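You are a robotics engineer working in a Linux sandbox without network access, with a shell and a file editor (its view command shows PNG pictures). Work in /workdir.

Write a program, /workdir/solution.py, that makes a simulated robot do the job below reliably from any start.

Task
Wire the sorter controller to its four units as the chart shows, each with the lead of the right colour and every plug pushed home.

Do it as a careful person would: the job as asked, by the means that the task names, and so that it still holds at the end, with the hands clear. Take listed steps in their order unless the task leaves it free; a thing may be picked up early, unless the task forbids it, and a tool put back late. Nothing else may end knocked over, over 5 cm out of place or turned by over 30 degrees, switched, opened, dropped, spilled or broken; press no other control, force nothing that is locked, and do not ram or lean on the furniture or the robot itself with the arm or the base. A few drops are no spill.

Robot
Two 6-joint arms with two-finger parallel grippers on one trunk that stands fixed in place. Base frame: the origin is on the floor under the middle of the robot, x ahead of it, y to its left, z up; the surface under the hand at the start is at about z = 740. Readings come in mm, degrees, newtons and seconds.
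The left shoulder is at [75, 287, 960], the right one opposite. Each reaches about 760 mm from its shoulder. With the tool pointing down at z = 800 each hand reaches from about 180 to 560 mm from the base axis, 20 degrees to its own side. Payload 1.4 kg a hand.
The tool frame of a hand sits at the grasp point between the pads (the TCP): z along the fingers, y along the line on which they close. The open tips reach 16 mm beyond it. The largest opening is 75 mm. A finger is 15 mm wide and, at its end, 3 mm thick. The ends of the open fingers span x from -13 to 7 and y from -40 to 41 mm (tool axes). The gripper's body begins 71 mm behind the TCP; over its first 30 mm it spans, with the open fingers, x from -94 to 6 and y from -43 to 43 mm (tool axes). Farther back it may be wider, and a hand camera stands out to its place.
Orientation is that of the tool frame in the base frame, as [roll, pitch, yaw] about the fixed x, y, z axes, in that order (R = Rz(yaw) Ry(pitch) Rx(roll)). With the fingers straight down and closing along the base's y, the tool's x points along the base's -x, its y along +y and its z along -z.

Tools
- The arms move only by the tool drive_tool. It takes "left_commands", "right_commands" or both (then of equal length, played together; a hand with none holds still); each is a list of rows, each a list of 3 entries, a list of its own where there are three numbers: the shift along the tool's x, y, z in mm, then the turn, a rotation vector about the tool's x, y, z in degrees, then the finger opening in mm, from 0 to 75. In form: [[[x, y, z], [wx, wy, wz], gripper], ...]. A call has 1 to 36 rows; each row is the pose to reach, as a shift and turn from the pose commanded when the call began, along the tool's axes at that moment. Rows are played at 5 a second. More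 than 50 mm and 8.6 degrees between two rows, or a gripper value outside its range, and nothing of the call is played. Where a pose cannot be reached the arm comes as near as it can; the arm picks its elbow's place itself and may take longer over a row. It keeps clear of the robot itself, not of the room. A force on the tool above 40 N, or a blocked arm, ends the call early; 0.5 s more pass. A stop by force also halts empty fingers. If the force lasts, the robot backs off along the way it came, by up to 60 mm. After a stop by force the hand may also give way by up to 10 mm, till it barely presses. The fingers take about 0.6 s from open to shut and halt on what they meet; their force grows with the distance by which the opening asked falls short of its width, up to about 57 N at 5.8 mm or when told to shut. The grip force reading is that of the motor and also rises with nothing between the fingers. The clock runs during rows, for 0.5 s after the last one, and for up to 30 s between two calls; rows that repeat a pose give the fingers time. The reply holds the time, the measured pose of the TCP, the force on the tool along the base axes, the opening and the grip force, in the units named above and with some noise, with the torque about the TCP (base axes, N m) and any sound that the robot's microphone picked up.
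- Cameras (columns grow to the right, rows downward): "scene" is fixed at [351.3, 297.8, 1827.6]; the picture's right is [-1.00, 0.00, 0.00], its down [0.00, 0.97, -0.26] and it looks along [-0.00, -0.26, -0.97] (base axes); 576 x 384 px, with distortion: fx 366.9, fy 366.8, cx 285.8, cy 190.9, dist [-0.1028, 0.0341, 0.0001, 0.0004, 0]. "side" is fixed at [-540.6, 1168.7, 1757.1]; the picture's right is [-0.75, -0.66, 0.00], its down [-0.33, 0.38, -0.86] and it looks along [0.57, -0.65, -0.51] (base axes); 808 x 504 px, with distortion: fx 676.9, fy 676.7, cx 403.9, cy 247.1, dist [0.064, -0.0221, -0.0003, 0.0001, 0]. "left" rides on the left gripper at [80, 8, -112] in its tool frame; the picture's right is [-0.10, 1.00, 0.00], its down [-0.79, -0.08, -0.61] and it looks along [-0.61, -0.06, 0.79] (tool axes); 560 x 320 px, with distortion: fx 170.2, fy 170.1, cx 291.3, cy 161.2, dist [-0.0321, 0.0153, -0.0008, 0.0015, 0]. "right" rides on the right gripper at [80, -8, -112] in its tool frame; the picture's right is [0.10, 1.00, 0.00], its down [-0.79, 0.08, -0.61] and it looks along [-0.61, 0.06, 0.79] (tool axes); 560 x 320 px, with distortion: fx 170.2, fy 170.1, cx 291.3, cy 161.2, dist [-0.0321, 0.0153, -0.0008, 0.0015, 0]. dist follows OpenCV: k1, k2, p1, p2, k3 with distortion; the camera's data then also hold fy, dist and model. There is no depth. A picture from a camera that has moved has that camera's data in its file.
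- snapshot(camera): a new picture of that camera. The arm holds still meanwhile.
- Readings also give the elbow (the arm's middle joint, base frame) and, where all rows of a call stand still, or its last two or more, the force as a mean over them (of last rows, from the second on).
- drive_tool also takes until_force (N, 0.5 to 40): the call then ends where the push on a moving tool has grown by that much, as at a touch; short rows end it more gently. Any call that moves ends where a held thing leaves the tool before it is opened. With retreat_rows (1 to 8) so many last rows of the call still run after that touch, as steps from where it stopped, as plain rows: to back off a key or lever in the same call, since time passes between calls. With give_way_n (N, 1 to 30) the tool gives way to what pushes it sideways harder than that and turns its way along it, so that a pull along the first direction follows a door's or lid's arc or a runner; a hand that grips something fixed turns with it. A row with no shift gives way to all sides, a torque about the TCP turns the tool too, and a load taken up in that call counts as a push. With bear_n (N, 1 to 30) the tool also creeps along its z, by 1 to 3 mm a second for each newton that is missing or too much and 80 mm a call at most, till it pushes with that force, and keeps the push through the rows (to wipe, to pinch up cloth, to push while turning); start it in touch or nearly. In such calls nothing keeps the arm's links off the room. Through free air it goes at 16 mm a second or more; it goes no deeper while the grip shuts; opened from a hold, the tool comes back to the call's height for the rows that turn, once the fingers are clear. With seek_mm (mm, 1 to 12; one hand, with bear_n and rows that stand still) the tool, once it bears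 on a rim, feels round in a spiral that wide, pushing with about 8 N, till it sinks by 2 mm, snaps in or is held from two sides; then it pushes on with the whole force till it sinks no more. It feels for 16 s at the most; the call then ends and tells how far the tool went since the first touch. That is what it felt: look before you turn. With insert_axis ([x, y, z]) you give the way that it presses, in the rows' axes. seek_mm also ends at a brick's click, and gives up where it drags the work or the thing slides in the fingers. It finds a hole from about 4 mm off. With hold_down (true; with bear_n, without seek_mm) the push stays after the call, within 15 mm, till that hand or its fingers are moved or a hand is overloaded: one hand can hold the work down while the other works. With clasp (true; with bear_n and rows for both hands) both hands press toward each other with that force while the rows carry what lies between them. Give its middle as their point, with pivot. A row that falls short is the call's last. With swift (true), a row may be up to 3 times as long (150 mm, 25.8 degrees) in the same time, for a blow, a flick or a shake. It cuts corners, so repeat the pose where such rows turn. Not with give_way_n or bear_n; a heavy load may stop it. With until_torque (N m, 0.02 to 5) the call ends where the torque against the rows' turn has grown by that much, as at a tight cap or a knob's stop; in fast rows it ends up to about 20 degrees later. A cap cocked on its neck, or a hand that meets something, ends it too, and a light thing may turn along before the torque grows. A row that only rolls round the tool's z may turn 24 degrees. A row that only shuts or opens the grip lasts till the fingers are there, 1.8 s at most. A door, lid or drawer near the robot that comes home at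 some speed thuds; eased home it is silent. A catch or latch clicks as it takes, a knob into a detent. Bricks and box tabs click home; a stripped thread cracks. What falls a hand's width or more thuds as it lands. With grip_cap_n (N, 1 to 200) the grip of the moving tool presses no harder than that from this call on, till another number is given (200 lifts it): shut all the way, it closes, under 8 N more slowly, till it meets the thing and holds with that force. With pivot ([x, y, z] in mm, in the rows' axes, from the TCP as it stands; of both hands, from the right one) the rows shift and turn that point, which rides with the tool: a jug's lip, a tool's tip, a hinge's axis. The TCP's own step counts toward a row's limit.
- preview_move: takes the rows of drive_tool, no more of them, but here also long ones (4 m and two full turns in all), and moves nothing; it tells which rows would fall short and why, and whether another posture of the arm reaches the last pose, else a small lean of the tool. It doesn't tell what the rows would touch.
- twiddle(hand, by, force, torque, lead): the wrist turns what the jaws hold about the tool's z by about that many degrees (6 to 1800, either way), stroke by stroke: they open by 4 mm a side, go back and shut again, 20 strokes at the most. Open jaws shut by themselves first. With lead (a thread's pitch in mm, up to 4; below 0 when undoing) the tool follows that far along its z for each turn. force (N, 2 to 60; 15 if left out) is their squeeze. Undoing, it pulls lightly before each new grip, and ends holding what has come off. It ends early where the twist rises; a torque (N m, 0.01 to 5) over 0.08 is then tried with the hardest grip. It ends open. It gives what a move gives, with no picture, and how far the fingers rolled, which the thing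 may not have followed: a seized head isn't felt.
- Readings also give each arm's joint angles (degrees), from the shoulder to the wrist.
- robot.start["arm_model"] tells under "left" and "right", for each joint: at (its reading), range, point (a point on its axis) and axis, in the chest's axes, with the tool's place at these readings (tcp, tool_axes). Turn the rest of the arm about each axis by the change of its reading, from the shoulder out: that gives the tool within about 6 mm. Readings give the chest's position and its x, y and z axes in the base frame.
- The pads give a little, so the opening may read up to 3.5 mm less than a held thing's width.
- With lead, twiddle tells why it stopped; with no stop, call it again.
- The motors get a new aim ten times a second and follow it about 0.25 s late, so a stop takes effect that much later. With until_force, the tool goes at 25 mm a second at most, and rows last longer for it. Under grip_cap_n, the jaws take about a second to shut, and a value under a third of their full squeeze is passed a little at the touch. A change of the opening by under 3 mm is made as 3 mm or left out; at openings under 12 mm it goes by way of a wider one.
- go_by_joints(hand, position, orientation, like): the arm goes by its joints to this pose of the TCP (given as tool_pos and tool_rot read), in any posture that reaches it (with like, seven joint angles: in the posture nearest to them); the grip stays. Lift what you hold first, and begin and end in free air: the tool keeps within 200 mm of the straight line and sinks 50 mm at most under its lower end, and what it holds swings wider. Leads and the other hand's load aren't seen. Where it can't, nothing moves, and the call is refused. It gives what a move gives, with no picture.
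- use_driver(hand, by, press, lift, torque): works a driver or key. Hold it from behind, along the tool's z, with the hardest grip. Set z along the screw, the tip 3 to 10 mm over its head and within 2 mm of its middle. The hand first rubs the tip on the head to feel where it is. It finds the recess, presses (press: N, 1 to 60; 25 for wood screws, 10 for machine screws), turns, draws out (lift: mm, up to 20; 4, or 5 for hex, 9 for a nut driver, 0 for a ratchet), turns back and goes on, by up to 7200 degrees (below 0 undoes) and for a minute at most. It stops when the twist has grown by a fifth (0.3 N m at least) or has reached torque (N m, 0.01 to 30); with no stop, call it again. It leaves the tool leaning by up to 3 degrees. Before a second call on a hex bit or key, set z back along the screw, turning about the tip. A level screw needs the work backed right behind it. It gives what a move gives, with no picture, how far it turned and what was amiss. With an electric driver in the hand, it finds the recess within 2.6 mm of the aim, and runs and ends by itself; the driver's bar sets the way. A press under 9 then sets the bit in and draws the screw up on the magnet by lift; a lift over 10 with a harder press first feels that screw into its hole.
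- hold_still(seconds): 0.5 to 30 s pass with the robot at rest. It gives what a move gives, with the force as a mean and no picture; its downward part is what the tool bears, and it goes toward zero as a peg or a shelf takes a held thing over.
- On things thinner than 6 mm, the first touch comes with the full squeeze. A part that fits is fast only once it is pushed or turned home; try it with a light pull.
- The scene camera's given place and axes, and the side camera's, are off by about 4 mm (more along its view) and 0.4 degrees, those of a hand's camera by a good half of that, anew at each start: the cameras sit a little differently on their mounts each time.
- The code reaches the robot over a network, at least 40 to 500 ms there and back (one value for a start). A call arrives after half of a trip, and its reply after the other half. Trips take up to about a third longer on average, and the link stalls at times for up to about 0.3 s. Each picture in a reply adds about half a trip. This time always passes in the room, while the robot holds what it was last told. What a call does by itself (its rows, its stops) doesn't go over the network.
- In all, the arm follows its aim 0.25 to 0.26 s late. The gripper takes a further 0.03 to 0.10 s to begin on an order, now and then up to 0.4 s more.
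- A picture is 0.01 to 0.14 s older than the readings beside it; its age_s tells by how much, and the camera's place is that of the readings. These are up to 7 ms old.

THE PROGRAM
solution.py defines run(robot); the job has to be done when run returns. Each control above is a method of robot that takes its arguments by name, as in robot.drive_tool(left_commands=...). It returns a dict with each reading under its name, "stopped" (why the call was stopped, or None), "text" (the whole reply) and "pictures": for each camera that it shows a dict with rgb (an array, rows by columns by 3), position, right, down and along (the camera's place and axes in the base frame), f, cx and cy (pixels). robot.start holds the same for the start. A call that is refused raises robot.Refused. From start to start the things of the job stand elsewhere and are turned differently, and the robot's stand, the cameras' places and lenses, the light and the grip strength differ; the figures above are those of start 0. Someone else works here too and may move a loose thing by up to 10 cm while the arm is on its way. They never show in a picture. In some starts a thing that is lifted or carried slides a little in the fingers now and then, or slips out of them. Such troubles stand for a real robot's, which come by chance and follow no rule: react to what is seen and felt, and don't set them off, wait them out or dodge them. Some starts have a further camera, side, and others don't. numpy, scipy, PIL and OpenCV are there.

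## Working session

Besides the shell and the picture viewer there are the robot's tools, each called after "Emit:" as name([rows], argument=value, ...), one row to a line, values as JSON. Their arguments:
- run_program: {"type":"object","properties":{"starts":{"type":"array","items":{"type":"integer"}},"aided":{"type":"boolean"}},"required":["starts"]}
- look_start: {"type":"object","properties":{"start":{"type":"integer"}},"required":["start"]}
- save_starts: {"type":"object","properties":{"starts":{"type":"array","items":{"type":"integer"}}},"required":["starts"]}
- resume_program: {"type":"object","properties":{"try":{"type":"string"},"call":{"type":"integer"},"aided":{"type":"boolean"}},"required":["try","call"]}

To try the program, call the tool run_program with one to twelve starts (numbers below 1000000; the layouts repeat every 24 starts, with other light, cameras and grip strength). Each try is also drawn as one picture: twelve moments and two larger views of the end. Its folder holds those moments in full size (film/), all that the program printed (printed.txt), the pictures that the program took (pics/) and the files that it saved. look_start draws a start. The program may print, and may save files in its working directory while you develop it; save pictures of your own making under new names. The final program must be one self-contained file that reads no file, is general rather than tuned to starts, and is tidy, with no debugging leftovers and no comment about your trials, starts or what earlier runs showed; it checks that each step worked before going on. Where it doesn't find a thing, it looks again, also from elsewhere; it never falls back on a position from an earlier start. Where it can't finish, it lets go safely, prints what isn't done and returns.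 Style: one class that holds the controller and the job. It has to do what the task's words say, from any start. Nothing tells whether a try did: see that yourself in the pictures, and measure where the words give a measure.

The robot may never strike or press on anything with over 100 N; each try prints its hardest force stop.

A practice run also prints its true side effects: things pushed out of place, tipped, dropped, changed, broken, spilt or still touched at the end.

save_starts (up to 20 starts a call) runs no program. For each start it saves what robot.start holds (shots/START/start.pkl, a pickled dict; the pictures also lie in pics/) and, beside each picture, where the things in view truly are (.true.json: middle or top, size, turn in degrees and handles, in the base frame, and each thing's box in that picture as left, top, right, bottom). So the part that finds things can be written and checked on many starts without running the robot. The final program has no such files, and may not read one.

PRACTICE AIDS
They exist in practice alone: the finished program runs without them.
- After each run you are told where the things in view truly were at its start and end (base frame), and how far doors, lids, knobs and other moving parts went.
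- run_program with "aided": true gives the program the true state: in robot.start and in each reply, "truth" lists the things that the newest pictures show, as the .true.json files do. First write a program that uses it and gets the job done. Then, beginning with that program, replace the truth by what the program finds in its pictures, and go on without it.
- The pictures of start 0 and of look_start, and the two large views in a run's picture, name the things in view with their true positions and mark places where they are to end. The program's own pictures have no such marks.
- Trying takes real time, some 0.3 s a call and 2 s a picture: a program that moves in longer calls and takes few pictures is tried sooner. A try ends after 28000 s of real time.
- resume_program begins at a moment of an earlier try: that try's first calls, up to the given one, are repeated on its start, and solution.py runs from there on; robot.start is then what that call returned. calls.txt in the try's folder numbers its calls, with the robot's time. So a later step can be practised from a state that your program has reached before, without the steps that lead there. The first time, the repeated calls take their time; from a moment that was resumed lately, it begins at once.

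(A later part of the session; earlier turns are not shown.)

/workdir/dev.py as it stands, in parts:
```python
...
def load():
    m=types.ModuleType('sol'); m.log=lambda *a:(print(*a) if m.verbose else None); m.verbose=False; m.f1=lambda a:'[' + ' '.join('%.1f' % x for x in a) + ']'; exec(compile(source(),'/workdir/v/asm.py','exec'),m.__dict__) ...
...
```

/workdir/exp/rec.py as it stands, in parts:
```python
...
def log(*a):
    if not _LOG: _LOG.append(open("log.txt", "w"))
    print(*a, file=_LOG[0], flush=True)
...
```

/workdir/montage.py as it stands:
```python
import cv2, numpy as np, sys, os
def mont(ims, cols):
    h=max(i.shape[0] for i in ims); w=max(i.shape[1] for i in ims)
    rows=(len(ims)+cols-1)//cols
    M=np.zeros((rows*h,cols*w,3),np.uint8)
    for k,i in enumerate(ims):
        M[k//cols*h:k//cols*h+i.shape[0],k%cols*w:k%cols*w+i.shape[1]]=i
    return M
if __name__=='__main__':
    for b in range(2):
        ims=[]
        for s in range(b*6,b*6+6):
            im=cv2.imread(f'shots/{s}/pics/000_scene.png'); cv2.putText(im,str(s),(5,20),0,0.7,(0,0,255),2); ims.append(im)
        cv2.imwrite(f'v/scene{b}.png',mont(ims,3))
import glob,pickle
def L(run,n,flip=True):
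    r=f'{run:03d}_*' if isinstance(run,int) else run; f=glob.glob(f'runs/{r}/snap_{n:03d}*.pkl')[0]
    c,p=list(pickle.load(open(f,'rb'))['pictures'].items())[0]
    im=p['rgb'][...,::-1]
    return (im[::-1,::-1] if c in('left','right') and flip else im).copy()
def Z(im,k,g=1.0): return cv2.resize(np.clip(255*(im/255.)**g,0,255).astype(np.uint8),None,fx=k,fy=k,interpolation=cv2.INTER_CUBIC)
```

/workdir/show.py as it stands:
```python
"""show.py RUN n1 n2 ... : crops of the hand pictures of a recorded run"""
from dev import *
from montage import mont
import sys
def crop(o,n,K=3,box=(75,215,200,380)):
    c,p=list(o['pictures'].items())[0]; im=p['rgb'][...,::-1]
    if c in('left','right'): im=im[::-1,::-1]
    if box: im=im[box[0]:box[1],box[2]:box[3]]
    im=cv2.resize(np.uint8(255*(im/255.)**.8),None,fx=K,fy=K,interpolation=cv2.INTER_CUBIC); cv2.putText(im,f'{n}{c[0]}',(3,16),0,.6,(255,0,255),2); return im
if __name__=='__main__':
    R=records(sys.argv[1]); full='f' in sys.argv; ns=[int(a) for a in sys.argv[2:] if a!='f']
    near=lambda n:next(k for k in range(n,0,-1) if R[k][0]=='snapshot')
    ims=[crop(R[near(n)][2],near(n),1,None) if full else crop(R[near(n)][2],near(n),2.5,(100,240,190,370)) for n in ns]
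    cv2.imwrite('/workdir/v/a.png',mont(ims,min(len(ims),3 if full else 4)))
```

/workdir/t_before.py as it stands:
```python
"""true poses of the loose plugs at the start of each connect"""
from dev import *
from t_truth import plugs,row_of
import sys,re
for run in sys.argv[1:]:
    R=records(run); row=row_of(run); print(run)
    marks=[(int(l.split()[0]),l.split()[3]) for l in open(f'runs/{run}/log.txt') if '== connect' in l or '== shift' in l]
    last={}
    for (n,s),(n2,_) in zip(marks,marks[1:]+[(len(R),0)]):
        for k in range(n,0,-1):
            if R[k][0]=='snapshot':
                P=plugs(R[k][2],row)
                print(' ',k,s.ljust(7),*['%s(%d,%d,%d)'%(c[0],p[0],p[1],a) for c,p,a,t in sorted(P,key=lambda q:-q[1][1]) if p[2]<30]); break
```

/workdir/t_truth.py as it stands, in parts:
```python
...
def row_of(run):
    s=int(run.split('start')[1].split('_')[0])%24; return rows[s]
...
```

```bash
cd /workdir && cat > t_stop.py <<'EOF'
from dev import *
import sys,re
from scipy.spatial.transform import Rotation as Ro
out=[]
for run in sorted(os.path.basename(d) for p in sys.argv[1:] for d in glob.glob(f'runs/{p}')):
    f=open(f'runs/{run}/rec.pkl','rb'); R=[]
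    while True:
        try: R.append(pickle.load(f))
        except EOFError: break
    L=open(f'runs/{run}/log.txt').read().splitlines()
    for l in L:
        w=l.split()
        if len(w)>2 and w[1]=='push' and w[2].isdigit():
            n=int(w[0]); name,kw,o=R[n]
            if name!='drive_tool': continue
            k=[k for k in kw if k.endswith('commands')][0]; rows=kw[k]; h=k[:-9]
            sh=np.array([np.linalg.norm(r[0]) for r in rows]); tu=np.array([np.linalg.norm(r[1]) for r in rows])
            m=re.search(r'row (\d+)',o['stopped'] or '')
            out.append((int(w[2]),bool(o['stopped']),run[4:],n,len(rows),m and m[1],sh.round().astype(int).tolist(),tu.round().astype(int).tolist(),round(o['t']-[r for r in R[:n] if not isinstance(r[2],str) and 't' in r[2]][-1][2]['t'],1),'snap' in str(o.get('heard'))))
for o in sorted(out,key=lambda o:o[:2]):
    if o[0]>22 or o[1]: print(*o)
print(len([o for o in out if o[0]==22]))
for o in [o for o in out if o[0]==22][:4]: print(*o)
EOF
python3 t_stop.py '017*' | cut -c1-200
```

```text
24 False start0 262 13 None [30, 60, 90, 119, 149, 174, 199, 199, 165, 131, 97, 62, 23] [6, 12, 17, 23, 29, 34, 39, 39, 32, 25, 18, 11, 4] 3.5 False
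24 False start15 269 14 None [32, 64, 96, 128, 161, 188, 216, 216, 178, 141, 103, 66, 44, 23] [6, 12, 18, 24, 31, 36, 41, 41, 34, 27, 19, 12, 8, 4] 3.4 False
24 False start15 292 14 None [32, 64, 95, 127, 160, 187, 215, 215, 177, 140, 102, 65, 43, 22] [6, 12, 18, 24, 30, 36, 41, 41, 34, 26, 19, 12, 8, 3] 3.5 False
24 False start15 315 14 None [32, 63, 95, 127, 160, 187, 215, 215, 177, 140, 102, 65, 43, 21] [6, 12, 18, 24, 30, 36, 41, 41, 33, 26, 19, 12, 7, 3] 3.5 False
24 False start15 338 14 None [32, 63, 95, 127, 160, 187, 215, 215, 177, 140, 102, 64, 43, 21] [6, 12, 18, 24, 30, 36, 41, 41, 34, 26, 19, 12, 7, 3] 3.4 False
24 False start17 84 13 None [29, 58, 87, 116, 145, 170, 195, 195, 161, 128, 93, 59, 21] [6, 11, 17, 23, 28, 33, 38, 38, 31, 25, 18, 11, 3] 3.2 True
24 False start18 111 13 None [27, 54, 81, 108, 136, 159, 182, 182, 150, 119, 87, 55, 19] [5, 11, 16, 21, 27, 32, 36, 36, 30, 23, 17, 10, 3] 3.3 False
24 False start18 348 13 None [27, 54, 81, 108, 136, 159, 182, 182, 151, 119, 87, 56, 19] [6, 11, 16, 22, 27, 32, 36, 36, 30, 23, 17, 10, 3] 3.2 True
24 False start18 389 13 None [26, 52, 78, 104, 130, 152, 174, 174, 144, 114, 84, 54, 19] [5, 10, 16, 21, 26, 31, 35, 35, 29, 22, 16, 10, 3] 3.3 True
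24 False start3 226 14 None [33, 64, 95, 128, 161, 188, 216, 216, 178, 141, 103, 65, 43, 22] [6, 12, 18, 24, 31, 36, 41, 41, 34, 26, 19, 12, 8, 3] 3.7 True
24 False start7 83 13 None [27, 55, 83, 110, 138, 161, 185, 185, 153, 121, 89, 57, 20] [5, 11, 16, 22, 27, 32, 37, 37, 30, 24, 17, 10, 3] 3.5 True
24 False start9 277 14 None [33, 65, 97, 129, 162, 190, 217, 217, 179, 142, 104, 66, 44, 23] [6, 12, 18, 24, 31, 36, 41, 41, 34, 27, 19, 12, 8, 4] 3.7 True
26 False start0 43 13 None [19, 46, 73, 100, 128, 151, 174, 174, 143, 112, 80, 48, 13] [3, 8, 14, 19, 25, 30, 34, 34, 28, 21, 15, 8, 1] 3.5 True
26 False start0 156 14 None [22, 56, 89, 124, 159, 188, 217, 217, 177, 138, 97, 57, 34, 12] [4, 10, 17, 23, 30, 36, 41, 41, 33, 26, 18, 10, 5, 1] 3.6 True
26 False start0 212 14 None [20, 54, 89, 123, 159, 188, 217, 217, 177, 137, 96, 56, 33, 11] [3, 10, 17, 23, 30, 36, 41, 41, 33, 26, 18, 10, 5, 1] 3.7 True
26 False start1 92 14 None [17, 47, 78, 108, 139, 164, 190, 190, 155, 120, 85, 50, 30, 11] [3, 9, 15, 21, 27, 32, 37, 37, 30, 23, 16, 9, 5, 1] 3.4 True
26 False start1 148 14 None [20, 52, 86, 119, 152, 180, 208, 208, 170, 132, 93, 55, 34, 14] [3, 10, 16, 23, 29, 34, 40, 40, 32, 25, 17, 10, 5, 1] 3.5 True
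26 False start1 176 14 None [17, 51, 86, 121, 155, 184, 213, 213, 173, 134, 94, 54, 31, 9] [3, 9, 16, 23, 29, 35, 40, 40, 32, 25, 17, 9, 5, 1] 3.4 True
26 False start1 205 14 None [26, 55, 83, 116, 149, 175, 203, 203, 165, 129, 91, 53, 32, 11] [4, 10, 15, 22, 28, 33, 38, 38, 31, 24, 16, 9, 5, 1] 3.4 True
26 False start11 86 13 None [16, 45, 75, 104, 134, 158, 183, 183, 149, 116, 82, 48, 10] [3, 9, 15, 21, 27, 32, 37, 37, 30, 23, 16, 9, 1] 3.3 True
26 False start11 241 14 None [23, 55, 86, 120, 154, 181, 210, 210, 171, 133, 94, 55, 32, 11] [4, 10, 16, 23, 29, 35, 40, 40, 32, 25, 17, 10, 5, 1] 3.5 True
26 False start14 172 14 None [27, 57, 87, 122, 156, 185, 213, 213, 174, 135, 95, 55, 33, 12] [4, 10, 16, 23, 29, 35, 40, 40, 33, 25, 17, 10, 5, 1] 3.6 True
26 False start15 171 14 None [22, 52, 82, 115, 148, 175, 203, 203, 165, 128, 90, 52, 30, 10] [4, 10, 16, 22, 29, 34, 40, 40, 32, 25, 17, 10, 5, 1] 3.4 True
26 False start15 222 14 None [25, 54, 83, 118, 152, 180, 209, 209, 169, 131, 91, 52, 29, 8] [5, 10, 16, 22, 29, 34, 40, 40, 32, 25, 17, 9, 5, 1] 3.8 False
26 False start15 248 14 None [18, 51, 84, 117, 151, 178, 207, 207, 168, 130, 91, 53, 30, 9] [4, 10, 16, 23, 29, 35, 40, 40, 32, 25, 17, 10, 5, 1] 3.5 True
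26 False start17 70 14 None [18, 50, 82, 114, 147, 174, 201, 201, 164, 127, 90, 53, 31, 10] [3, 9, 16, 22, 28, 34, 39, 39, 31, 24, 16, 9, 5, 0] 3.4 False
26 False start17 136 13 None [16, 43, 70, 99, 128, 152, 176, 176, 143, 110, 76, 42, 5] [4, 10, 15, 21, 26, 31, 36, 36, 29, 22, 15, 9, 1] 3.2 True
26 False start17 264 14 None [25, 54, 84, 117, 150, 177, 204, 204, 167, 130, 92, 54, 32, 12] [4, 10, 16, 22, 29, 34, 39, 39, 32, 24, 17, 9, 5, 1] 3.5 True
26 False start18 97 14 None [24, 52, 80, 110, 140, 166, 191, 191, 157, 122, 87, 52, 32, 13] [4, 9, 15, 21, 27, 33, 38, 38, 30, 23, 16, 9, 5, 1] 3.4 False
26 False start18 376 13 None [24, 49, 74, 102, 130, 154, 178, 178, 146, 114, 81, 48, 12] [4, 9, 14, 20, 26, 31, 36, 36, 29, 22, 15, 9, 1] 3.2 False
26 False start3 161 14 None [21, 54, 86, 120, 154, 182, 211, 211, 171, 133, 93, 54, 31, 10] [4, 10, 16, 22, 29, 34, 40, 40, 32, 25, 17, 9, 5, 1] 3.8 True
26 False start5 166 14 None [19, 52, 85, 118, 152, 180, 208, 208, 170, 132, 93, 55, 34, 12] [3, 10, 16, 23, 29, 35, 40, 40, 33, 25, 17, 10, 5, 1] 3.7 True
26 False start7 70 13 None [16, 43, 70, 97, 125, 148, 171, 171, 139, 108, 75, 43, 6] [4, 9, 14, 20, 25, 30, 35, 35, 28, 22, 15, 8, 1] 3.4 False
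26 False start7 161 14 None [21, 55, 88, 123, 158, 187, 216, 216, 176, 136, 95, 55, 32, 10] [4, 10, 16, 23, 30, 35, 41, 41, 33, 25, 17, 10, 5, 1] 3.8 True
26 False start7 219 13 None [18, 46, 73, 103, 132, 156, 181, 181, 147, 114, 80, 46, 7] [4, 9, 14, 20, 26, 31, 35, 35, 29, 22, 15, 9, 1] 3.6 False
26 False start7 267 14 None [17, 50, 84, 117, 150, 178, 206, 206, 168, 130, 91, 53, 30, 9] [3, 10, 16, 23, 29, 35, 40, 40, 32, 25, 17, 10, 5, 1] 3.7 True
26 False start8 93 13 None [16, 45, 74, 102, 131, 155, 179, 179, 146, 114, 81, 48, 10] [3, 9, 15, 20, 26, 31, 36, 36, 29, 22, 15, 9, 1] 3.3 True
26 False start8 124 14 None [16, 46, 77, 107, 138, 163, 189, 189, 154, 120, 84, 49, 29, 10] [3, 9, 15, 21, 27, 33, 38, 38, 31, 23, 16, 9, 5, 1] 3.5 True
26 False start8 149 14 None [23, 56, 90, 125, 161, 190, 220, 220, 179, 139, 98, 57, 33, 11] [4, 10, 17, 24, 30, 36, 42, 42, 34, 26, 18, 10, 5, 1] 3.5 False
26 False start8 210 14 None [22, 53, 85, 118, 152, 180, 208, 208, 170, 131, 92, 54, 31, 11] [4, 10, 16, 22, 29, 34, 40, 40, 32, 24, 17, 9, 5, 1] 3.4 True
26 False start9 81 13 None [17, 46, 76, 105, 134, 158, 183, 183, 150, 117, 83, 49, 12] [3, 9, 15, 21, 27, 32, 37, 37, 30, 23, 16, 9, 1] 3.5 False
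26 False start9 108 13 None [20, 47, 73, 101, 129, 152, 176, 176, 144, 112, 79, 47, 11] [4, 9, 14, 20, 26, 30, 35, 35, 28, 22, 15, 8, 1] 3.5 True
26 False start9 263 14 None [24, 56, 88, 123, 158, 187, 217, 217, 176, 137, 96, 56, 32, 10] [4, 10, 16, 23, 30, 35, 41, 41, 33, 25, 17, 10, 5, 1] 3.7 False
26 True start3 213 16 9 [19, 55, 91, 127, 163, 193, 223, 223, 196, 168, 141, 113, 85, 57, 33, 11] [4, 10, 17, 24, 31, 37, 43, 43, 38, 32, 27, 21, 16, 10, 6, 1] 2.7 False
26 True start5 112 14 10 [24, 56, 88, 123, 159, 188, 218, 218, 177, 137, 96, 55, 32, 10] [4, 10, 16, 23, 30, 35, 41, 41, 33, 25, 17, 10, 5, 1] 2.7 True
30 False start18 112 16 None [23, 55, 88, 122, 156, 185, 213, 213, 187, 161, 135, 108, 81, 55, 32, 9] [5, 11, 18, 25, 31, 37, 43, 43, 38, 32, 27, 21, 16, 11, 6, 1] 3.8 False
30 False start18 377 14 None [15, 45, 76, 109, 141, 168, 195, 195, 158, 121, 83, 45, 23, 2] [4, 10, 16, 23, 29, 35, 40, 40, 33, 25, 17, 9, 5, 0] 3.4 False
30 False start7 71 14 None [7, 41, 75, 107, 139, 165, 192, 192, 155, 119, 81, 44, 23, 2] [3, 9, 16, 22, 29, 34, 40, 40, 32, 24, 17, 9, 5, 0] 3.8 False
30 False start7 220 14 None [7, 42, 77, 111, 145, 173, 201, 201, 162, 124, 85, 45, 23, 1] [3, 9, 16, 22, 29, 35, 40, 40, 32, 25, 17, 9, 5, 0] 3.7 False
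30 True start0 263 16 9 [19, 57, 94, 132, 169, 200, 231, 231, 202, 174, 146, 117, 88, 59, 35, 10] [4, 11, 19, 26, 33, 39, 46, 46, 40, 34, 28, 23, 17, 11, 6, 1] 2.6 False
30 True start15 223 16 9 [22, 61, 99, 138, 178, 210, 243, 243, 213, 183, 154, 123, 92, 62, 35, 9] [4, 11, 19, 26, 34, 40, 46, 46, 40, 34, 29, 23, 17, 11, 6, 1] 2.3 True
30 True start15 270 16 9 [16, 58, 99, 140, 181, 214, 248, 248, 217, 186, 156, 124, 92, 61, 34, 7] [4, 11, 19, 27, 35, 41, 48, 48, 42, 36, 30, 23, 17, 11, 6, 1] 2.2 False
30 True start15 293 16 8 [19, 60, 101, 142, 183, 216, 250, 250, 219, 188, 157, 126, 94, 63, 36, 9] [4, 12, 19, 27, 35, 41, 48, 48, 42, 36, 30, 24, 18, 12, 6, 1] 2.2 False
30 True start15 316 16 9 [21, 62, 104, 144, 185, 218, 252, 252, 221, 190, 160, 128, 96, 65, 38, 11] [4, 12, 20, 27, 35, 42, 48, 48, 42, 36, 30, 24, 18, 12, 7, 1] 2.2 False
30 True start15 339 16 9 [18, 59, 101, 141, 183, 216, 250, 250, 218, 187, 157, 125, 93, 62, 35, 8] [4, 12, 19, 27, 35, 41, 48, 48, 42, 36, 30, 24, 18, 11, 6, 1] 2.2 False
30 True start17 71 16 9 [16, 53, 90, 126, 164, 194, 225, 225, 197, 168, 140, 111, 83, 54, 29, 5] [4, 11, 18, 26, 33, 39, 45, 45, 39, 34, 28, 22, 16, 11, 6, 1] 2.2 False
30 True start18 98 16 10 [13, 48, 83, 118, 153, 182, 211, 211, 185, 158, 132, 105, 77, 50, 27, 4] [3, 10, 17, 24, 31, 37, 43, 43, 38, 32, 27, 21, 16, 10, 5, 1] 2.4 False
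30 True start8 150 16 9 [20, 59, 99, 140, 181, 214, 248, 248, 217, 186, 155, 123, 92, 60, 33, 6] [4, 11, 19, 27, 35, 41, 48, 48, 42, 36, 29, 23, 17, 11, 6, 1] 2.2 False
30 True start9 82 16 10 [16, 47, 80, 113, 146, 174, 202, 202, 176, 150, 125, 99, 73, 47, 25, 4] [4, 10, 17, 24, 30, 36, 42, 42, 37, 31, 26, 20, 15, 10, 5, 0] 2.7 False
30 True start9 264 16 9 [12, 53, 95, 135, 176, 209, 242, 242, 211, 181, 151, 119, 88, 57, 30, 3] [3, 11, 19, 26, 34, 41, 47, 47, 41, 35, 29, 23, 17, 11, 6, 0] 2.5 False
110
22 False start0 42 12 None [19, 39, 60, 82, 105, 144, 144, 118, 91, 65, 39, 14] [2, 6, 10, 15, 20, 27, 27, 22, 16, 11, 5, 1] 3.2 False
22 False start0 82 12 None [17, 35, 56, 79, 102, 142, 142, 115, 88, 62, 35, 13] [2, 6, 10, 15, 20, 27, 27, 22, 16, 11, 5, 1] 3.2 True
22 False start0 105 12 None [18, 36, 57, 79, 101, 139, 139, 113, 88, 62, 36, 14] [2, 6, 10, 15, 19, 26, 26, 21, 16, 11, 5, 1] 3.2 True
22 False start0 128 13 None [16, 38, 62, 88, 114, 136, 159, 159, 128, 98, 68, 38, 12] [2, 7, 12, 17, 22, 26, 31, 31, 25, 18, 12, 6, 1] 3.5 True
```

```bash
cd /workdir && cat > t_push.py <<'EOF'
from dev import *
from t_truth import row_of
import sys,re,collections
SO={"SENSOR": 290.0, "GATES": 185.0, "A": 75.0, "B": 25.0,"C": -25.0, "D": -75.0, "BELT": -185.0, "COUNTER": -290.0}
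def raw(run):
    f=open(f'runs/{run}/rec.pkl','rb'); R=[]
    while True:
        try: R.append(pickle.load(f))
        except EOFError: return R
def at(o,row,s):
    for t in o.get('truth',[]):
        if 'plug' in t['name']:
            c=np.array(t['centre'])-(row[0],row[1],740)
            if abs(c[1]-SO[s])<5 and c[2]>32 and c[0]>-26: return (c[0]-(-9 if s in('A','D','BELT','GATES') else -7.5),t['yaw']+90,t['tilt']-90)
if __name__=='__main__':
  G=[]; plain=collections.Counter()
  for run in sorted(os.path.basename(d) for p in sys.argv[1:] for d in glob.glob(f'runs/{p}')):
    R=raw(run); row=row_of(run); cur=None; seq=[]
    def flush():
        if len(seq)==1 and '!' in seq[0]: plain[seq[0].split('(')[0]]+=1
        elif seq: print(run[4:],cur,*seq)
        seq.clear()
    for l in open(f'runs/{run}/log.txt'):
        w=l.split()
        if len(w)>2 and w[1]=='==': flush(); cur=w[-2]
        if len(w)>2 and w[1]=='push' and w[2].isdigit():
            n=int(w[0]); o=R[n][2]; a=at(o,row,cur)
            seq.append('p%s%s%s:'%(w[2],'!'*('snap' in str(o.get('heard'))),'S'*bool(o['stopped']))+('%g(%g,%g)'%a if a else '-'))
        if len(w)>2 and w[1]=='seat':
            a=at(R[int(w[0])][2],row,w[2])
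            if a and float(w[4])>.55: G.append((w[2],-a[0],float(w[3]),float(w[4])))
    flush()
  print(plain)
  for s in SO:
    for g in sorted({x[1] for x in G if x[0]==s}):
        A=np.array([x[2] for x in G if x[0]==s and x[1]==g]); print(s,'true',g,'n',len(A),'%.1f..%.1f mean %.2f'%(A.min(),A.max(),A.mean()),end=' | ')
    print()
EOF
python3 t_push.py '017*' '016*' | cut -c1-420
```

```text
start12 COUNTER p22:-4.5(-1,2) p26!:-0.5(0,1)
start20 COUNTER p22:-5.5(1,3) p26:-2.5(1,3) p30S:-2.5(1,2)
start20 SENSOR p22:-12.5(1,0) p22:-4.5(0,-1) p26!:0.5(0,-2)
start20 A p22:- p22:-10(0,1) p22!:0(0,1)
start20 B p22:-4.5(0,1) p26!:0.5(0,0)
start3 COUNTER p22:-4.5(1,-3) p26!S:-0.5(1,-3)
start3 B p22:-1.5(0,1) p26!:0.5(0,0)
start3 C p24:0.5(-1,1) p30:0.5(-1,1)
start5 BELT p22:-5(-1,-2) p26!:-1(0,-3)
start5 COUNTER p22:-4.5(-1,2) p26!:-0.5(0,1)
start5 SENSOR p22:-4.5(1,0) p26!:0.5(0,0)
start7 COUNTER p22:-4.5(1,-1) p26!S:-0.5(1,-2)
start7 SENSOR p22:-3.5(-1,-3) p26S:-3.5(-1,-4)
start7 A p22:-10(0,3) p22!:-1(0,4)
start7 C p24:-0.5(1,1) p30:-0.5(1,1)
start7 C p24:-0.5(1,1) p30:-0.5(1,0)
start7 C p24:-0.5(1,2) p30:-0.5(1,2)
start7 GATES p24:0(0,1) p30S:-2(0,0)
start9 COUNTER p22:-13.5(0,2) p22:-5.5(0,3) p26!:-0.5(0,2)
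start9 GATES p22:-8(-2,1)
start9 SENSOR p22:-11.5(-2,1) p26:-3.5(0,1)
start9 BELT p22:-8(-1,1)
start9 C p22:-10.5(-1,1)
start9 D p22:-8(0,1)
start9 B p22:-10.5(-1,-1)
start0 B p22:-4.5(0,-1) p26!:0.5(0,-1)
start0 COUNTER p22:-4.5(-1,-2) p26!:-0.5(-1,-2)
start0 SENSOR p22:-3.5(0,0) p26!:0.5(0,0)
start0 GATES p24:0(0,2) p30S:-1(0,1)
start1 C p22:-4.5(0,1) p26!:0.5(0,0)
start1 SENSOR p22:-2.5(1,-2) p26!:0.5(1,-3)
start1 GATES p22:-4(0,2) p26!:0(0,1)
start1 COUNTER p22:-4.5(-1,3) p26!:-0.5(-1,2)
start11 C p22:-4.5(-1,2) p26!:-0.5(-1,2)
start11 COUNTER p22:-13.5(0,1) p22:-4.5(1,-2) p26!:-0.5(0,-3)
start14 COUNTER p22:-2.5(0,1) p26!:-0.5(0,0)
start15 C p22:-13.5(0,-1) p22!:-0.5(-1,1)
start15 B p22:-13.5(-1,-2) p22!:0.5(0,0)
start15 GATES p22:-4(0,1) p26!:0(0,1)
start15 COUNTER p22:-6.5(0,3) p26:-1.5(0,2) p30!S:-2.5(0,1)
start15 BELT p22:-5(1,1) p26!:0(1,1)
start15 COUNTER p24:-0.5(-1,2) p30S:-2.5(-1,1)
start15 COUNTER p24:-0.5(0,2) p30S:-3.5(0,0)
start15 COUNTER p24:-0.5(-1,2) p30S:-2.5(0,1)
start15 COUNTER p24:-0.5(-1,2) p30S:-2.5(0,1)
start17 B p22:-7.5(0,-6) p26:-6.5(0,-7) p30S:-6.5(0,-8)
start17 C p22:-12.5(0,1) p26!:0.5(0,0)
start17 COUNTER p22:-4.5(1,3) p26!:-0.5(1,1)
start18 C p22:-4.5(0,-2) p26:-3.5(1,-4) p30S:-3.5(1,-4)
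start18 C p24:-2.5(1,2) p30:-2.5(1,1)
start18 B p22:-13.5(0,-2) p22:-13.5(0,-2) p22!:0.5(0,0)
start18 SENSOR p22:-12.5(0,-2) p22:-12.5(0,-1) p22!:0.5(0,0)
start18 COUNTER p22:-13.5(0,0) p22!:-0.5(0,1)
start18 B p22:-4.5(0,-3) p26:-4.5(1,-4) p30:-4.5(0,-5)
start3 COUNTER p22:-5.5(-1,2) p26!:-0.5(0,2)
start3 SENSOR p22:-6.5(0,-5) p26S:-5.5(0,-6)
start5 SENSOR p22:-4.5(0,3) p26!S:-0.5(0,0)
start5 C p22:-4.5(0,3) p26!:0.5(0,1)
start5 COUNTER p22:-11.5(0,0) p22!:-0.5(0,1)
start7 A p22:-6(-2,7) p26:-5(-1,7) p30:-5(-1,7)
start7 COUNTER p22:-11.5(0,-2) p22:-5.5(0,-2) p26!:-0.5(0,-1)
start7 GATES p22:-7(-1,12) p26:-7(0,12) p30:-6(0,12)
start7 GATES p22:-4(0,0) p26!:0(0,-1)
start8 C p22:-4.5(0,0) p26!:0.5(0,0)
start8 B p22:-12.5(0,-2) p22:-4.5(0,-1) p26!:-0.5(0,-2)
start8 SENSOR p22:-4.5(0,-2) p26:-1.5(0,-3) p30S:-1.5(0,-4)
start8 COUNTER p22:-3.5(0,1) p26!:-0.5(0,1)
start9 B p22:-13.5(-1,-4) p22:-4.5(0,-3) p26:-2.5(0,-4) p30S:-2.5(0,-4)
start9 C p22:-5.5(0,-3) p26!:-0.5(1,-3)
start9 COUNTER p22:-6.5(-1,-4) p26:-5.5(-1,-6) p30S:-5.5(0,-7)
Counter({'p22!:0': 50, 'p22!:0.5': 14, 'p22!:-0.5': 11, 'p22!:-1': 9, 'p24!:0.5': 4, 'p24!:-0.5': 3, 'p22!:-1.5': 1, 'p22!:-2': 1, 'p24!:-1': 1})
SENSOR true -0.5 n 14 -1.0..-0.0 mean -0.44 | SENSOR true 0.5 n 31 -0.8..0.8 mean -0.17 | SENSOR true 1.5 n 5 0.6..1.0 mean 0.80 | SENSOR true 5.5 n 1 4.5..4.5 mean 4.50 | 
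GATES true -0.0 n 32 -0.8..0.8 mean 0.10 | GATES true 1.0 n 11 0.0..1.3 mean 0.58 | GATES true 2.0 n 2 1.1..1.3 mean 1.20 | GATES true 3.0 n 3 2.1..3.0 mean 2.43 | 
A true -0.0 n 43 -1.0..0.6 mean -0.06 | A true 1.0 n 3 -0.2..0.6 mean 0.13 | 
B true -0.5 n 4 -0.5..-0.2 mean -0.30 | B true 0.5 n 62 -1.0..0.5 mean -0.31 | B true 2.5 n 4 1.2..1.7 mean 1.40 | B true 4.5 n 1 4.3..4.3 mean 4.30 | B true 7.5 n 1 7.5..7.5 mean 7.50 | 
C true -0.5 n 3 -0.5..-0.2 mean -0.40 | C true 0.5 n 66 -0.9..0.3 mean -0.25 | C true 1.5 n 2 1.5..2.3 mean 1.90 | C true 2.5 n 4 1.7..2.4 mean 2.03 | C true 3.5 n 7 2.3..3.7 mean 2.96 | C true 5.5 n 1 5.2..5.2 mean 5.20 | 
D true -0.0 n 32 -0.9..0.3 mean -0.19 | D true 1.0 n 25 -0.7..0.5 mean 0.03 | 
BELT true -0.0 n 30 -0.7..0.9 mean -0.17 | BELT true 1.0 n 22 -0.6..1.8 mean 0.14 | 
COUNTER true 0.5 n 45 -0.9..0.5 mean -0.07 | COUNTER true 2.5 n 14 1.8..2.8 mean 2.23 | COUNTER true 6.5 n 1 5.4..5.4 mean 5.40 | 
```

```bash
cd /workdir && awk '$1>=150' runs/017_start8/log.txt | grep -v "suits\|trim\|feel\|push\|heard" | cut -c1-220 | head -70; python3 t_truth.py 017_start8 r 0 400
```

```text
150    STOP stopped in row 9 (left hand): the arm was blocked; the commanded pose is now the measured one
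156    seat SENSOR 0.6 0.80 1.00 row 0.72
158 view left [-167.9 220.5 111.0] 0.83 w1.6(-53,-347,-21,0) b2.0(-99,-262,-11,0) r*1.9(-80,221,84,0)
158 == connect GATES 270.4
158 pick {'hand': 'left', 'tilt': 38, 'slant': 0, 'opening': 34, 'aside': 0, 'roll': 0} 0.00
161    follow 0.86 [-80.8 220.2 6.9][78.6 0.7 0.9]0.54
164 view right [-173.9 -262.6 112.5] 0.84 w*1.7(-54,-345,-34,0) b*2.0(-91,-276,5,0) r1.9(-80,221,84,0)
166 view right [-137.5 -345.7 111.3] 0.86 w1.4(-54,-345,-34,0) b*2.0(-91,-276,5,0) r1.9(-80,221,84,0)
168 view right [-50.8 -346.5 113.2] 0.89 w*1.9(-53,-344,-26,0) b2.0(-91,-276,5,0) r1.9(-80,221,84,0)
168 == connect BELT 289.0
168 pick {'hand': 'right', 'tilt': 38, 'slant': 1, 'opening': 34, 'aside': 0, 'roll': 0} 0.00
171    follow 1.00 [-53.2 -344.0 7.1][-27.6 0.3 0.1]0.53
173    follow 0.93 [-53.2 -344.0 7.0][-28.2 0.9 -0.2]0.66
175    miss [4.1 0.1 0.4] [-1.4, 0.6, 0.8]
177    miss [3.1 -0.9 -0.0] [0.2, -0.1, -0.9]
178    shut 15.1 54.3
179    grip [0.0 0.0 0.1] [-0.0 -0.3 0.1] 0.86 tip [-19.7 0.0 -6.5] row 0.91
181    grip [-0.2 0.0 0.2] [-0.0 0.2 0.0] 0.90 tip [-19.5 -0.6 -6.6] row 0.68
191    seat BELT 0.1 0.90 1.00 row 0.76
193 view right [-170.5 -278.1 114.7] 0.86 b*2.1(-94,-282,1,0) r1.9(-80,221,84,0)
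193 == connect COUNTER 326.4
193 pick {'hand': 'right', 'tilt': 38, 'slant': 1, 'opening': 34, 'aside': 0, 'roll': 0} 0.00
196    follow 0.79 [-94.1 -282.9 7.0][0.9 0.4 -0.0]0.95 [-93.8 -282.9 6.9][0.8 0.6 -0.1]0.95 2.05
198    follow 0.72 [-95.4 -282.3 6.8][1.0 1.8 -0.3]0.32 [-95.5 -286.6 7.0][1.9 2.5 -0.5]0.92 1.86
200    miss [-0.8 0.2 0.1] [-0.8, 0.0, 3.4]
201    shut 15.1 53.5
202    grip [0.2 0.1 0.1] [-0.2 -1.1 -0.0] 0.64 tip [-28.5 -0.8 -4.1] row 0.73
204    grip [-0.2 0.0 -0.3] [0.1 -2.5 -0.0] 0.80 tip [-28.1 -1.2 -5.0] row 0.69
215    seat COUNTER 0.2 0.83 0.00 row 0.75
218 view left [-167.2 229.6 112.9] 0.73 r*1.7(-85,222,93,0)
218 == connect GATES 367.0
218 pick {'hand': 'left', 'tilt': 22, 'slant': 0, 'opening': 34, 'aside': 0, 'roll': 0} 0.00
221    follow 0.87 [-85.7 222.6 7.0][94.3 -0.2 0.1]0.37 [-79.4 220.5 7.0][40.7 -0.5 -0.4]0.65 1.48
223    follow 0.82 [-78.6 219.4 7.1][45.9 -0.2 -0.1]0.46
226 view left [-164.8 224.1 113.2] 0.78 r*1.9(-79,221,82,0)
226 == connect GATES 383.5
226 pick {'hand': 'left', 'tilt': 38, 'slant': 1, 'opening': 34, 'aside': 0, 'roll': 0} 0.00
229    follow 0.80 [-81.4 219.4 6.6][81.1 0.2 0.1]0.52 [-99.2 219.5 7.1][121.3 0.5 -0.1]0.38 1.54
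232 view left [-175.4 224.8 113.4] 0.76 r*1.9(-80,221,84,0)
232 == connect GATES 395.2
232 haul left 3 [-76.2 158.8 110.9 0.8] -20 25 0
239    pinch 0.0 [-76.0 155.6 0.8]
240    pinched {'white': 0.0, 'yellow': 0.0, 'blue': 0.0, 'red': 0.0}
244 view left [-166.3 225.4 113.7] 0.75 r*1.9(-85,218,81,0)
244 == connect GATES 417.5
244 pick {'hand': 'left', 'tilt': 38, 'slant': 1, 'opening': 34, 'aside': 0, 'roll': 0} 0.00
247    follow 0.83 [-84.9 219.3 7.1][74.5 -1.2 0.9]0.46 [-104.2 219.5 7.0][124.4 0.4 -0.4]0.43 1.66
250 view left [-175.7 225.3 114.3] 0.79 r*1.8(-86,217,85,0)
250 == connect GATES 429.9
250 pick {'hand': 'left', 'tilt': 38, 'slant': 0, 'opening': 34, 'aside': 0, 'roll': 0} 0.00
253    follow 0.77 [-85.9 217.7 7.0][76.6 0.6 1.5]0.49
256 view left [-173.1 220.2 114.7] 0.77 r*1.9(-84,216,76,0)
256 == connect GATES 440.6
256 pick {'hand': 'left', 'tilt': 38, 'slant': 1, 'opening': 34, 'aside': 0, 'roll': 0} 0.00
259    follow 0.73 [-85.5 215.6 6.7][70.0 -0.1 0.2]0.55 [-101.7 219.6 7.0][122.6 -0.5 -0.2]0.48 1.65
261    follow 0.80 [-84.7 218.7 7.1][74.3 -0.3 0.2]0.51
264    seat SENSOR 1.0 0.85 1.00 row 0.76
266    seat A -0.2 0.81 1.00 row 0.71
266    seat B -0.6 0.90 1.00 row 0.71
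266    seat C -0.1 0.92 1.00 row 0.71
266    seat D 0.1 0.90 1.00 row 0.71
269    seat BELT -0.1 0.93 1.00 row 0.73
269    seat COUNTER 0.0 0.94 0.00 row 0.73
END 467.0 ['GATES'] Counter({'GATES': 7}) Counter({'GATES': 2, 'D': 0, 'A': 0, 'C': 0, 'B': 0, 'SENSOR': 0, 'BELT': 0, 'COUNTER': 0})
0 r(72,387,7|-17,0) r(-15,110,7|-17,0) ; 22 r(73,385,7|-18,0) ; 24 r(-47,355,20|-1,1) r(-16,118,7|29,0) ; 26 r(-42,353,8|-1,1) ; 27 r(-43,353,7|-4,0) ; 38 r(-14,114,7|29,0) ; 40 r(-88,238,7|21,0) r(-41,-73,32|0,2) ; 42 r(-88,236,7|24,0) r(-18,-74,36|0,2) ; 44 r(-88,235,7|27,0) r(-10,-75,39|0,2) ; 45 r(-8,-75,37|0,3) ; 46 r(-88,235,7|30,0) r(-1,-75,37|0,2) ; 63 r(-89,219,7|15,0) ; 86 r(-94,191,7|4,0) ; 88 r(-91,213,7|17,0) ; 90 r(-92,215,7|20,0) ; 91 r(-91,218,7|23,0) ; 92 r(-90,220,7|27,0) ; 114 r(-90,222,7|36,0) ; 116 r(-87,217,7|46,-8) ; 118 r(-87,215,6|45,-10) ; 119 r(-88,215,8|48,-5) ; 120 r(-84,221,7|53,-16) ; 122 r(-82,221,7|55,-20) ; 123 r(-82,220,6|58,-18) ; 236 r(-84,212,7|54,-21) ; 238 r(-86,211,7|54,-22) ; 242 r(-86,215,6|53,-24) ; 260 r(-85,218,7|54,-22) ; 
```

```bash
cd /workdir && python3 show.py 017_start8 158 161 163 165 218 221 223 226 229 232 244 247 f
```

```text
(no output)
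```

View /workdir/v/a.png

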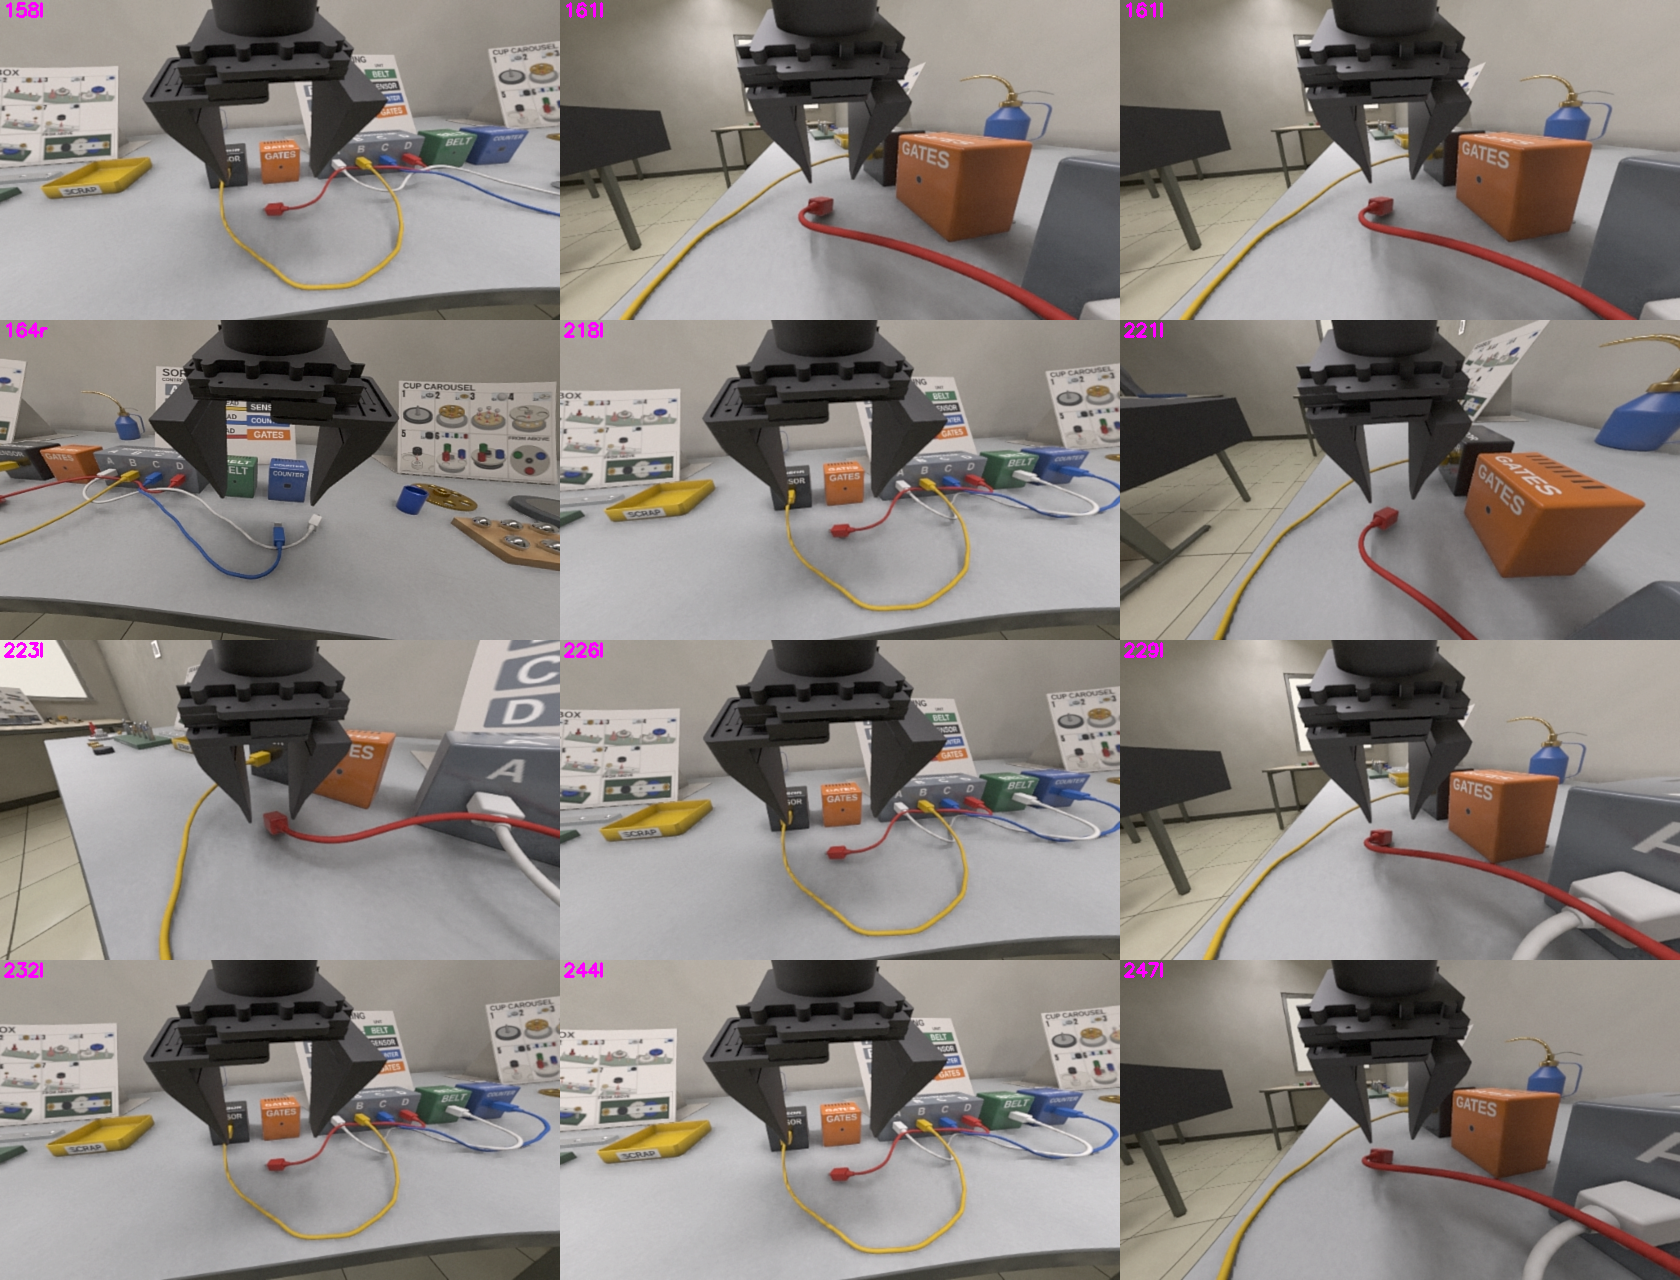

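```bash
cd /workdir && cat > t_att.py <<'EOF'
"""odd attitudes of loose plugs at the steps"""
from t_push import *
for run in sorted(os.path.basename(d) for p in sys.argv[1:] for d in glob.glob(f'runs/{p}')):
    R=raw(run); row=row_of(run); seen=set(); out=[]
    for l in open(f'runs/{run}/log.txt'):
        w=l.split()
        if len(w)>2 and w[1]=='==':
            for t in R[int(w[0])][2].get('truth',[]):
                if 'plug' in t['name']:
                    c=np.array(t['centre'])-(row[0],row[1],740); p=t['tilt']-90; lo,hi=np.array(t['foot_top_z'])-740; L=t['size'][2]
                    h=(hi-lo-L*abs(np.sin(np.radians(p))))/np.cos(np.radians(p))
                    if c[2]<30 and (abs(p)>6 or h>16.2 or c[2]>10.5):
                        k=(t['name'][0],*np.round(c[:2]/8))
                        if k not in seen: seen.add(k); out.append('%s:%s(%d,%d,%d|%d,%d h%.0f)'%(w[0],k[0],*c,(t['yaw']+270)%360-180,p,h))
    print(run[4:],*out)
EOF
python3 t_att.py '017*' '016*' '013*' '012*'; awk '$1>=50 && $1<=135' runs/017_start18/log.txt | grep -v "suits\|trim\|feel\|push\|heard" | cut -c1-260 | head -70; python3 t_before.py 017_start18
```

```text
start12
start19
start2
start20
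start0
start12 11:y(-135,401,9|-2,-2 h18) 11:y(-151,28,9|-5,0 h19) 107:y(-162,-105,-260|-173,-68 h19) 114:y(-240,82,-300|164,-57 h16) 137:y(-250,50,-303|168,-64 h19) 159:y(-253,30,-303|171,-65 h16)
start20 92:w(-75,92,8|13,-7 h13) 191:w(-16,115,9|-30,-13 h14)
start7 117:b(-12,-18,13|65,-27 h16) 253:b(-18,8,9|45,-15 h14)
start12 13:y(-135,401,9|-2,-2 h18) 13:y(-151,28,9|-5,0 h19) 228:r(-55,-105,8|-7,-7 h13)
start20
start3 13:w(-189,-18,15|23,24 h16) 13:w(-137,-402,9|7,-3 h17) 212:w(-88,-76,9|-82,-12 h15) 257:w(-52,-80,12|-120,-33 h17) 322:r(-61,-101,8|-15,-8 h14) 322:w(-43,-79,9|-112,-16 h14)
start5 45:w(-169,-9,8|-40,0 h17)
start7 153:w(-61,-7,12|-51,-1 h15) 216:y(-98,126,14|101,-11 h16) 256:y(-100,122,12|107,-13 h17) 279:y(-101,122,12|107,-13 h17) 519:b(-25,-24,9|1,-12 h15) 534:b(-24,-12,8|11,-12 h14)
start9 107:w(-82,-199,11|31,-6 h16) 375:w(-81,-102,9|-67,-12 h14)
start0 89:b(-60,-32,8|-1,-12 h14)
start1 13:y(-128,387,9|-5,-3 h17) 13:y(-162,-1,10|-22,1 h19)
start11 53:r(-82,82,9|20,-10 h15)
start14
start15 14:y(-172,27,11|-23,8 h16) 55:w(-50,-369,8|-3,-7 h13)
start17
start18 76:w(-53,94,8|0,-9 h13) 104:w(13,129,10|51,-2 h19) 440:y(-67,124,8|45,-7 h14)
start3 13:w(-189,-18,15|23,24 h16) 13:w(-137,-402,9|7,-3 h17) 35:w(-138,-404,8|13,-1 h16) 85:w(-79,-126,9|-29,-4 h18)
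start5
start7
start8 131:r(-86,212,10|57,-22 h14) 244:r(-91,208,10|53,-24 h14)
start9
54    seat D 0.0 0.88 1.00 row 0.94
56 view right [-109.9 1.6 113.4] 0.94 w*1.9(-28,1,16,0) w1.3(-46,-417,0,0) y*2.0(-78,40,-5,0) y1.9(-20,421,-7,0) b2.0(-105,-97,21,0) b1.8(-31,-356,33,0) r*1.9(-84,224,20,0)
56 == shift A 86.5
56 pick {'hand': 'right', 'tilt': 38, 'slant': 1, 'opening': 34, 'aside': 0, 'roll': 0} 0.00
59    follow 0.89 [-26.7 1.6 7.2][15.8 0.2 0.3]0.76 [-25.6 1.9 6.8][15.6 -0.8 -0.1]0.81 1.64
61    follow 0.78 [-26.6 2.0 6.6][18.2 -0.4 -0.4]0.72
63    miss [-0.0 0.6 3.1] [-2.7, -0.1, 1.4]
65    miss [1.3 0.6 3.3] [-1.8, -0.1, 0.3]
67    miss [1.5 0.7 3.0] [-3.7, -1.3, 3.4]
68    shut 15.1 53.6
69    grip [0.1 -0.1 1.1] [0.0 0.2 -0.0] 0.64 tip [-20.4 0.6 -4.7] row 0.88
69 put down [-45.0 95.0 8.0] 38
76 view right [-172.6 -95.3 117.5] 0.95 w*1.7(-64,-380,-55,0) w1.9(-44,96,0,0) y*1.7(-78,39,-8,0) y1.9(-20,421,-7,0) b*2.2(-121,-95,6,0) b*1.6(-32,-317,43,0) r1.9(-84,224,20,0)
76 == connect C 110.7
76 pick {'hand': 'right', 'tilt': 38, 'slant': 0, 'opening': 34, 'aside': 0, 'roll': 0} 0.02
79    follow 0.93 [-121.1 -95.7 6.9][6.4 0.6 -0.4]0.95 [-120.9 -95.6 6.7][6.5 0.3 -0.0]0.95 2.12
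81    follow 0.91 [-119.3 -95.1 7.0][5.9 1.8 -0.3]0.92 [-119.6 -95.1 7.2][6.0 1.9 -0.0]0.94 1.96
83    miss [0.9 -1.9 4.3] [-4.3, -1.7, 10.9]
85    miss [1.0 -2.1 4.3] [-5.7, -3.3, 8.2]
87    miss [1.1 -2.0 4.4] [-6.0, -3.9, 10.9]
88    shut 15.1 53.4
89    grip [0.1 -0.1 1.4] [0.0 1.2 0.0] 0.72 tip [-20.4 1.1 -3.3] row 0.91
91    grip [0.1 0.0 0.4] [0.0 0.2 -0.1] 0.76 tip [-20.5 0.8 -3.6] row 0.86
98    STOP stopped in row 10 (right hand): the arm was blocked; the commanded pose is now the measured one
104    seat C 3.3 0.92 1.00 row 0.88
104    seat D 0.2 0.82 1.00 row 0.88
109    miss [0.8 -0.9 0.1] [-1.9, -0.5, 0.6]
110    shut 15.1 53.4
117    seat C 2.3 0.87 1.00 row 0.87
117    seat D 0.1 0.85 1.00 row 0.87
119 view right [-165.6 36.4 110.0] 0.95 w*1.8(-68,-341,-49,0) y*1.7(-77,38,-8,0) y1.9(-20,421,-7,0) b1.6(-32,-317,43,0) r*2.0(-86,224,19,0)
122 view left [-63.2 127.5 111.5] 0.86 w*1.5(15,134,57,0) w1.8(-68,-341,-49,0) y1.9(-20,421,-7,0) y1.7(-77,38,-8,0) b1.6(-32,-317,43,0) r2.0(-86,224,19,0)
122 == connect A 185.4
122 no haul [0.3 0.4 0.5 0.5 0.4 0.4 0.3 0.2 0.2 0.2 0.2 0.2 0.2 0.2 0.2 0.2 0.2 0.2 0.2 0.2 0.2 0.2 0.2 0.2 0.2 0.2]
124 view left [-68.3 137.3 109.3] 0.84 w*1.6(15,134,59,0) w1.8(-68,-341,-49,0) y*1.9(-78,37,-10,0) y1.9(-20,421,-7,0) b1.6(-32,-317,43,0) r2.0(-86,224,19,0)
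124 == shift A 188.6
124 no haul [0.3 0.4 0.5 0.5 0.4 0.4 0.3 0.2 0.2 0.2 0.2 0.2 0.2 0.2 0.2 0.2 0.2 0.2 0.2 0.2 0.2 0.2 0.2 0.2 0.2 0.2]
126 view left [-163.8 42.9 110.8] 0.85 w1.8(-68,-341,-49,0) w1.6(15,134,59,0) y*1.8(-77,37,-9,0) y1.9(-20,421,-7,0) b1.6(-32,-317,43,0) r*2.0(-87,224,20,0)
126 == connect B 192.4
126 pick {'hand': 'left', 'tilt': 38, 'slant': 1, 'opening': 34, 'aside': 0, 'roll': 0} 0.06
129    follow 0.83 [-77.6 37.7 6.9][-12.0 -0.7 0.6]0.83 [-76.9 37.4 6.9][-12.4 -0.3 0.4]0.62 1.76
131    follow 0.73 [-76.4 38.6 7.1][-10.2 -0.6 0.2]0.70 [-75.9 37.1 7.0][-12.5 0.2 0.2]0.53 1.78
133    miss [9.4 -2.4 8.0] [-1.5, 0.8, 0.3]
135    miss [8.3 -0.5 4.8] [-0.2, -0.3, 1.8]
017_start18
  13 BELT    y(-19,416,-12) r(-39,372,-1) r(-43,82,-1) y(-97,34,-12) w(-28,1,17) b(-106,-96,23) b(6,-363,23) w(87,-370,17)
  29 D       y(-19,416,-12) r(-39,372,-1) r(-43,82,-1) y(-97,34,-12) w(-28,1,16) b(-105,-96,16) b(-30,-356,30) w(-45,-418,-4)
  56 A       y(-19,416,-12) r(-85,222,19) y(-78,38,-9) w(-28,1,16) b(-105,-96,16) b(-30,-356,30) w(-45,-418,-4)
  76 C       y(-19,416,-12) r(-87,222,19) w(-44,94,0) y(-78,38,-9) b(-123,-95,7) b(-33,-316,42) w(-64,-378,-54)
  122 A       y(-19,416,-12) r(-87,222,18) w(18,136,51) y(-78,38,-9) b(-33,-316,-5) w(-69,-339,-50)
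  124 A       y(-19,416,-12) r(-87,222,18) w(18,136,51) y(-78,38,-9) b(-33,-316,-5) w(-69,-339,-50)
  126 B       y(-19,416,-12) r(-87,222,18) w(18,136,51) y(-78,38,-9) b(-33,-316,-5) w(-69,-339,-50)
  167 B       y(-19,417,2) r(-111,178,15) w(18,136,51) y(-20,41,7) b(-32,-316,-5) w(-69,-339,-50)
  204 GATES   y(-20,417,6) r(-103,186,12) w(19,136,52) b(-32,-316,-5) w(-69,-339,-50)
  227 SENSOR  y(-20,416,2) w(19,136,52) b(-32,-316,-5) w(-69,-339,-50)
  263 A       w(19,136,52) b(-32,-316,-5) w(-69,-339,-50)
  265 A       w(19,136,52) b(-32,-316,-5) w(-69,-339,-50)
  270 BELT    w(19,136,52) b(-32,-316,-5) w(-69,-339,-50)
  283 COUNTER w(-49,15,14) b(-31,-312,-1) w(-45,-328,22)
  296 COUNTER w(-49,15,14) b(-49,-269,21) w(-49,-336,19)
  326 A       w(-49,15,14) w(-49,-336,19)
  355 B       y(-54,114,49) w(-55,15,14) w(-49,-336,19)
  396 BELT    w(-55,15,14) w(-49,-336,19)
  423 A       w(-55,15,14)
  440 B       y(-61,129,45) w(-64,3,-39)
  470 A       w(-64,3,-39)
  489 D       w(-63,5,-43) r(-45,-115,-15)
```

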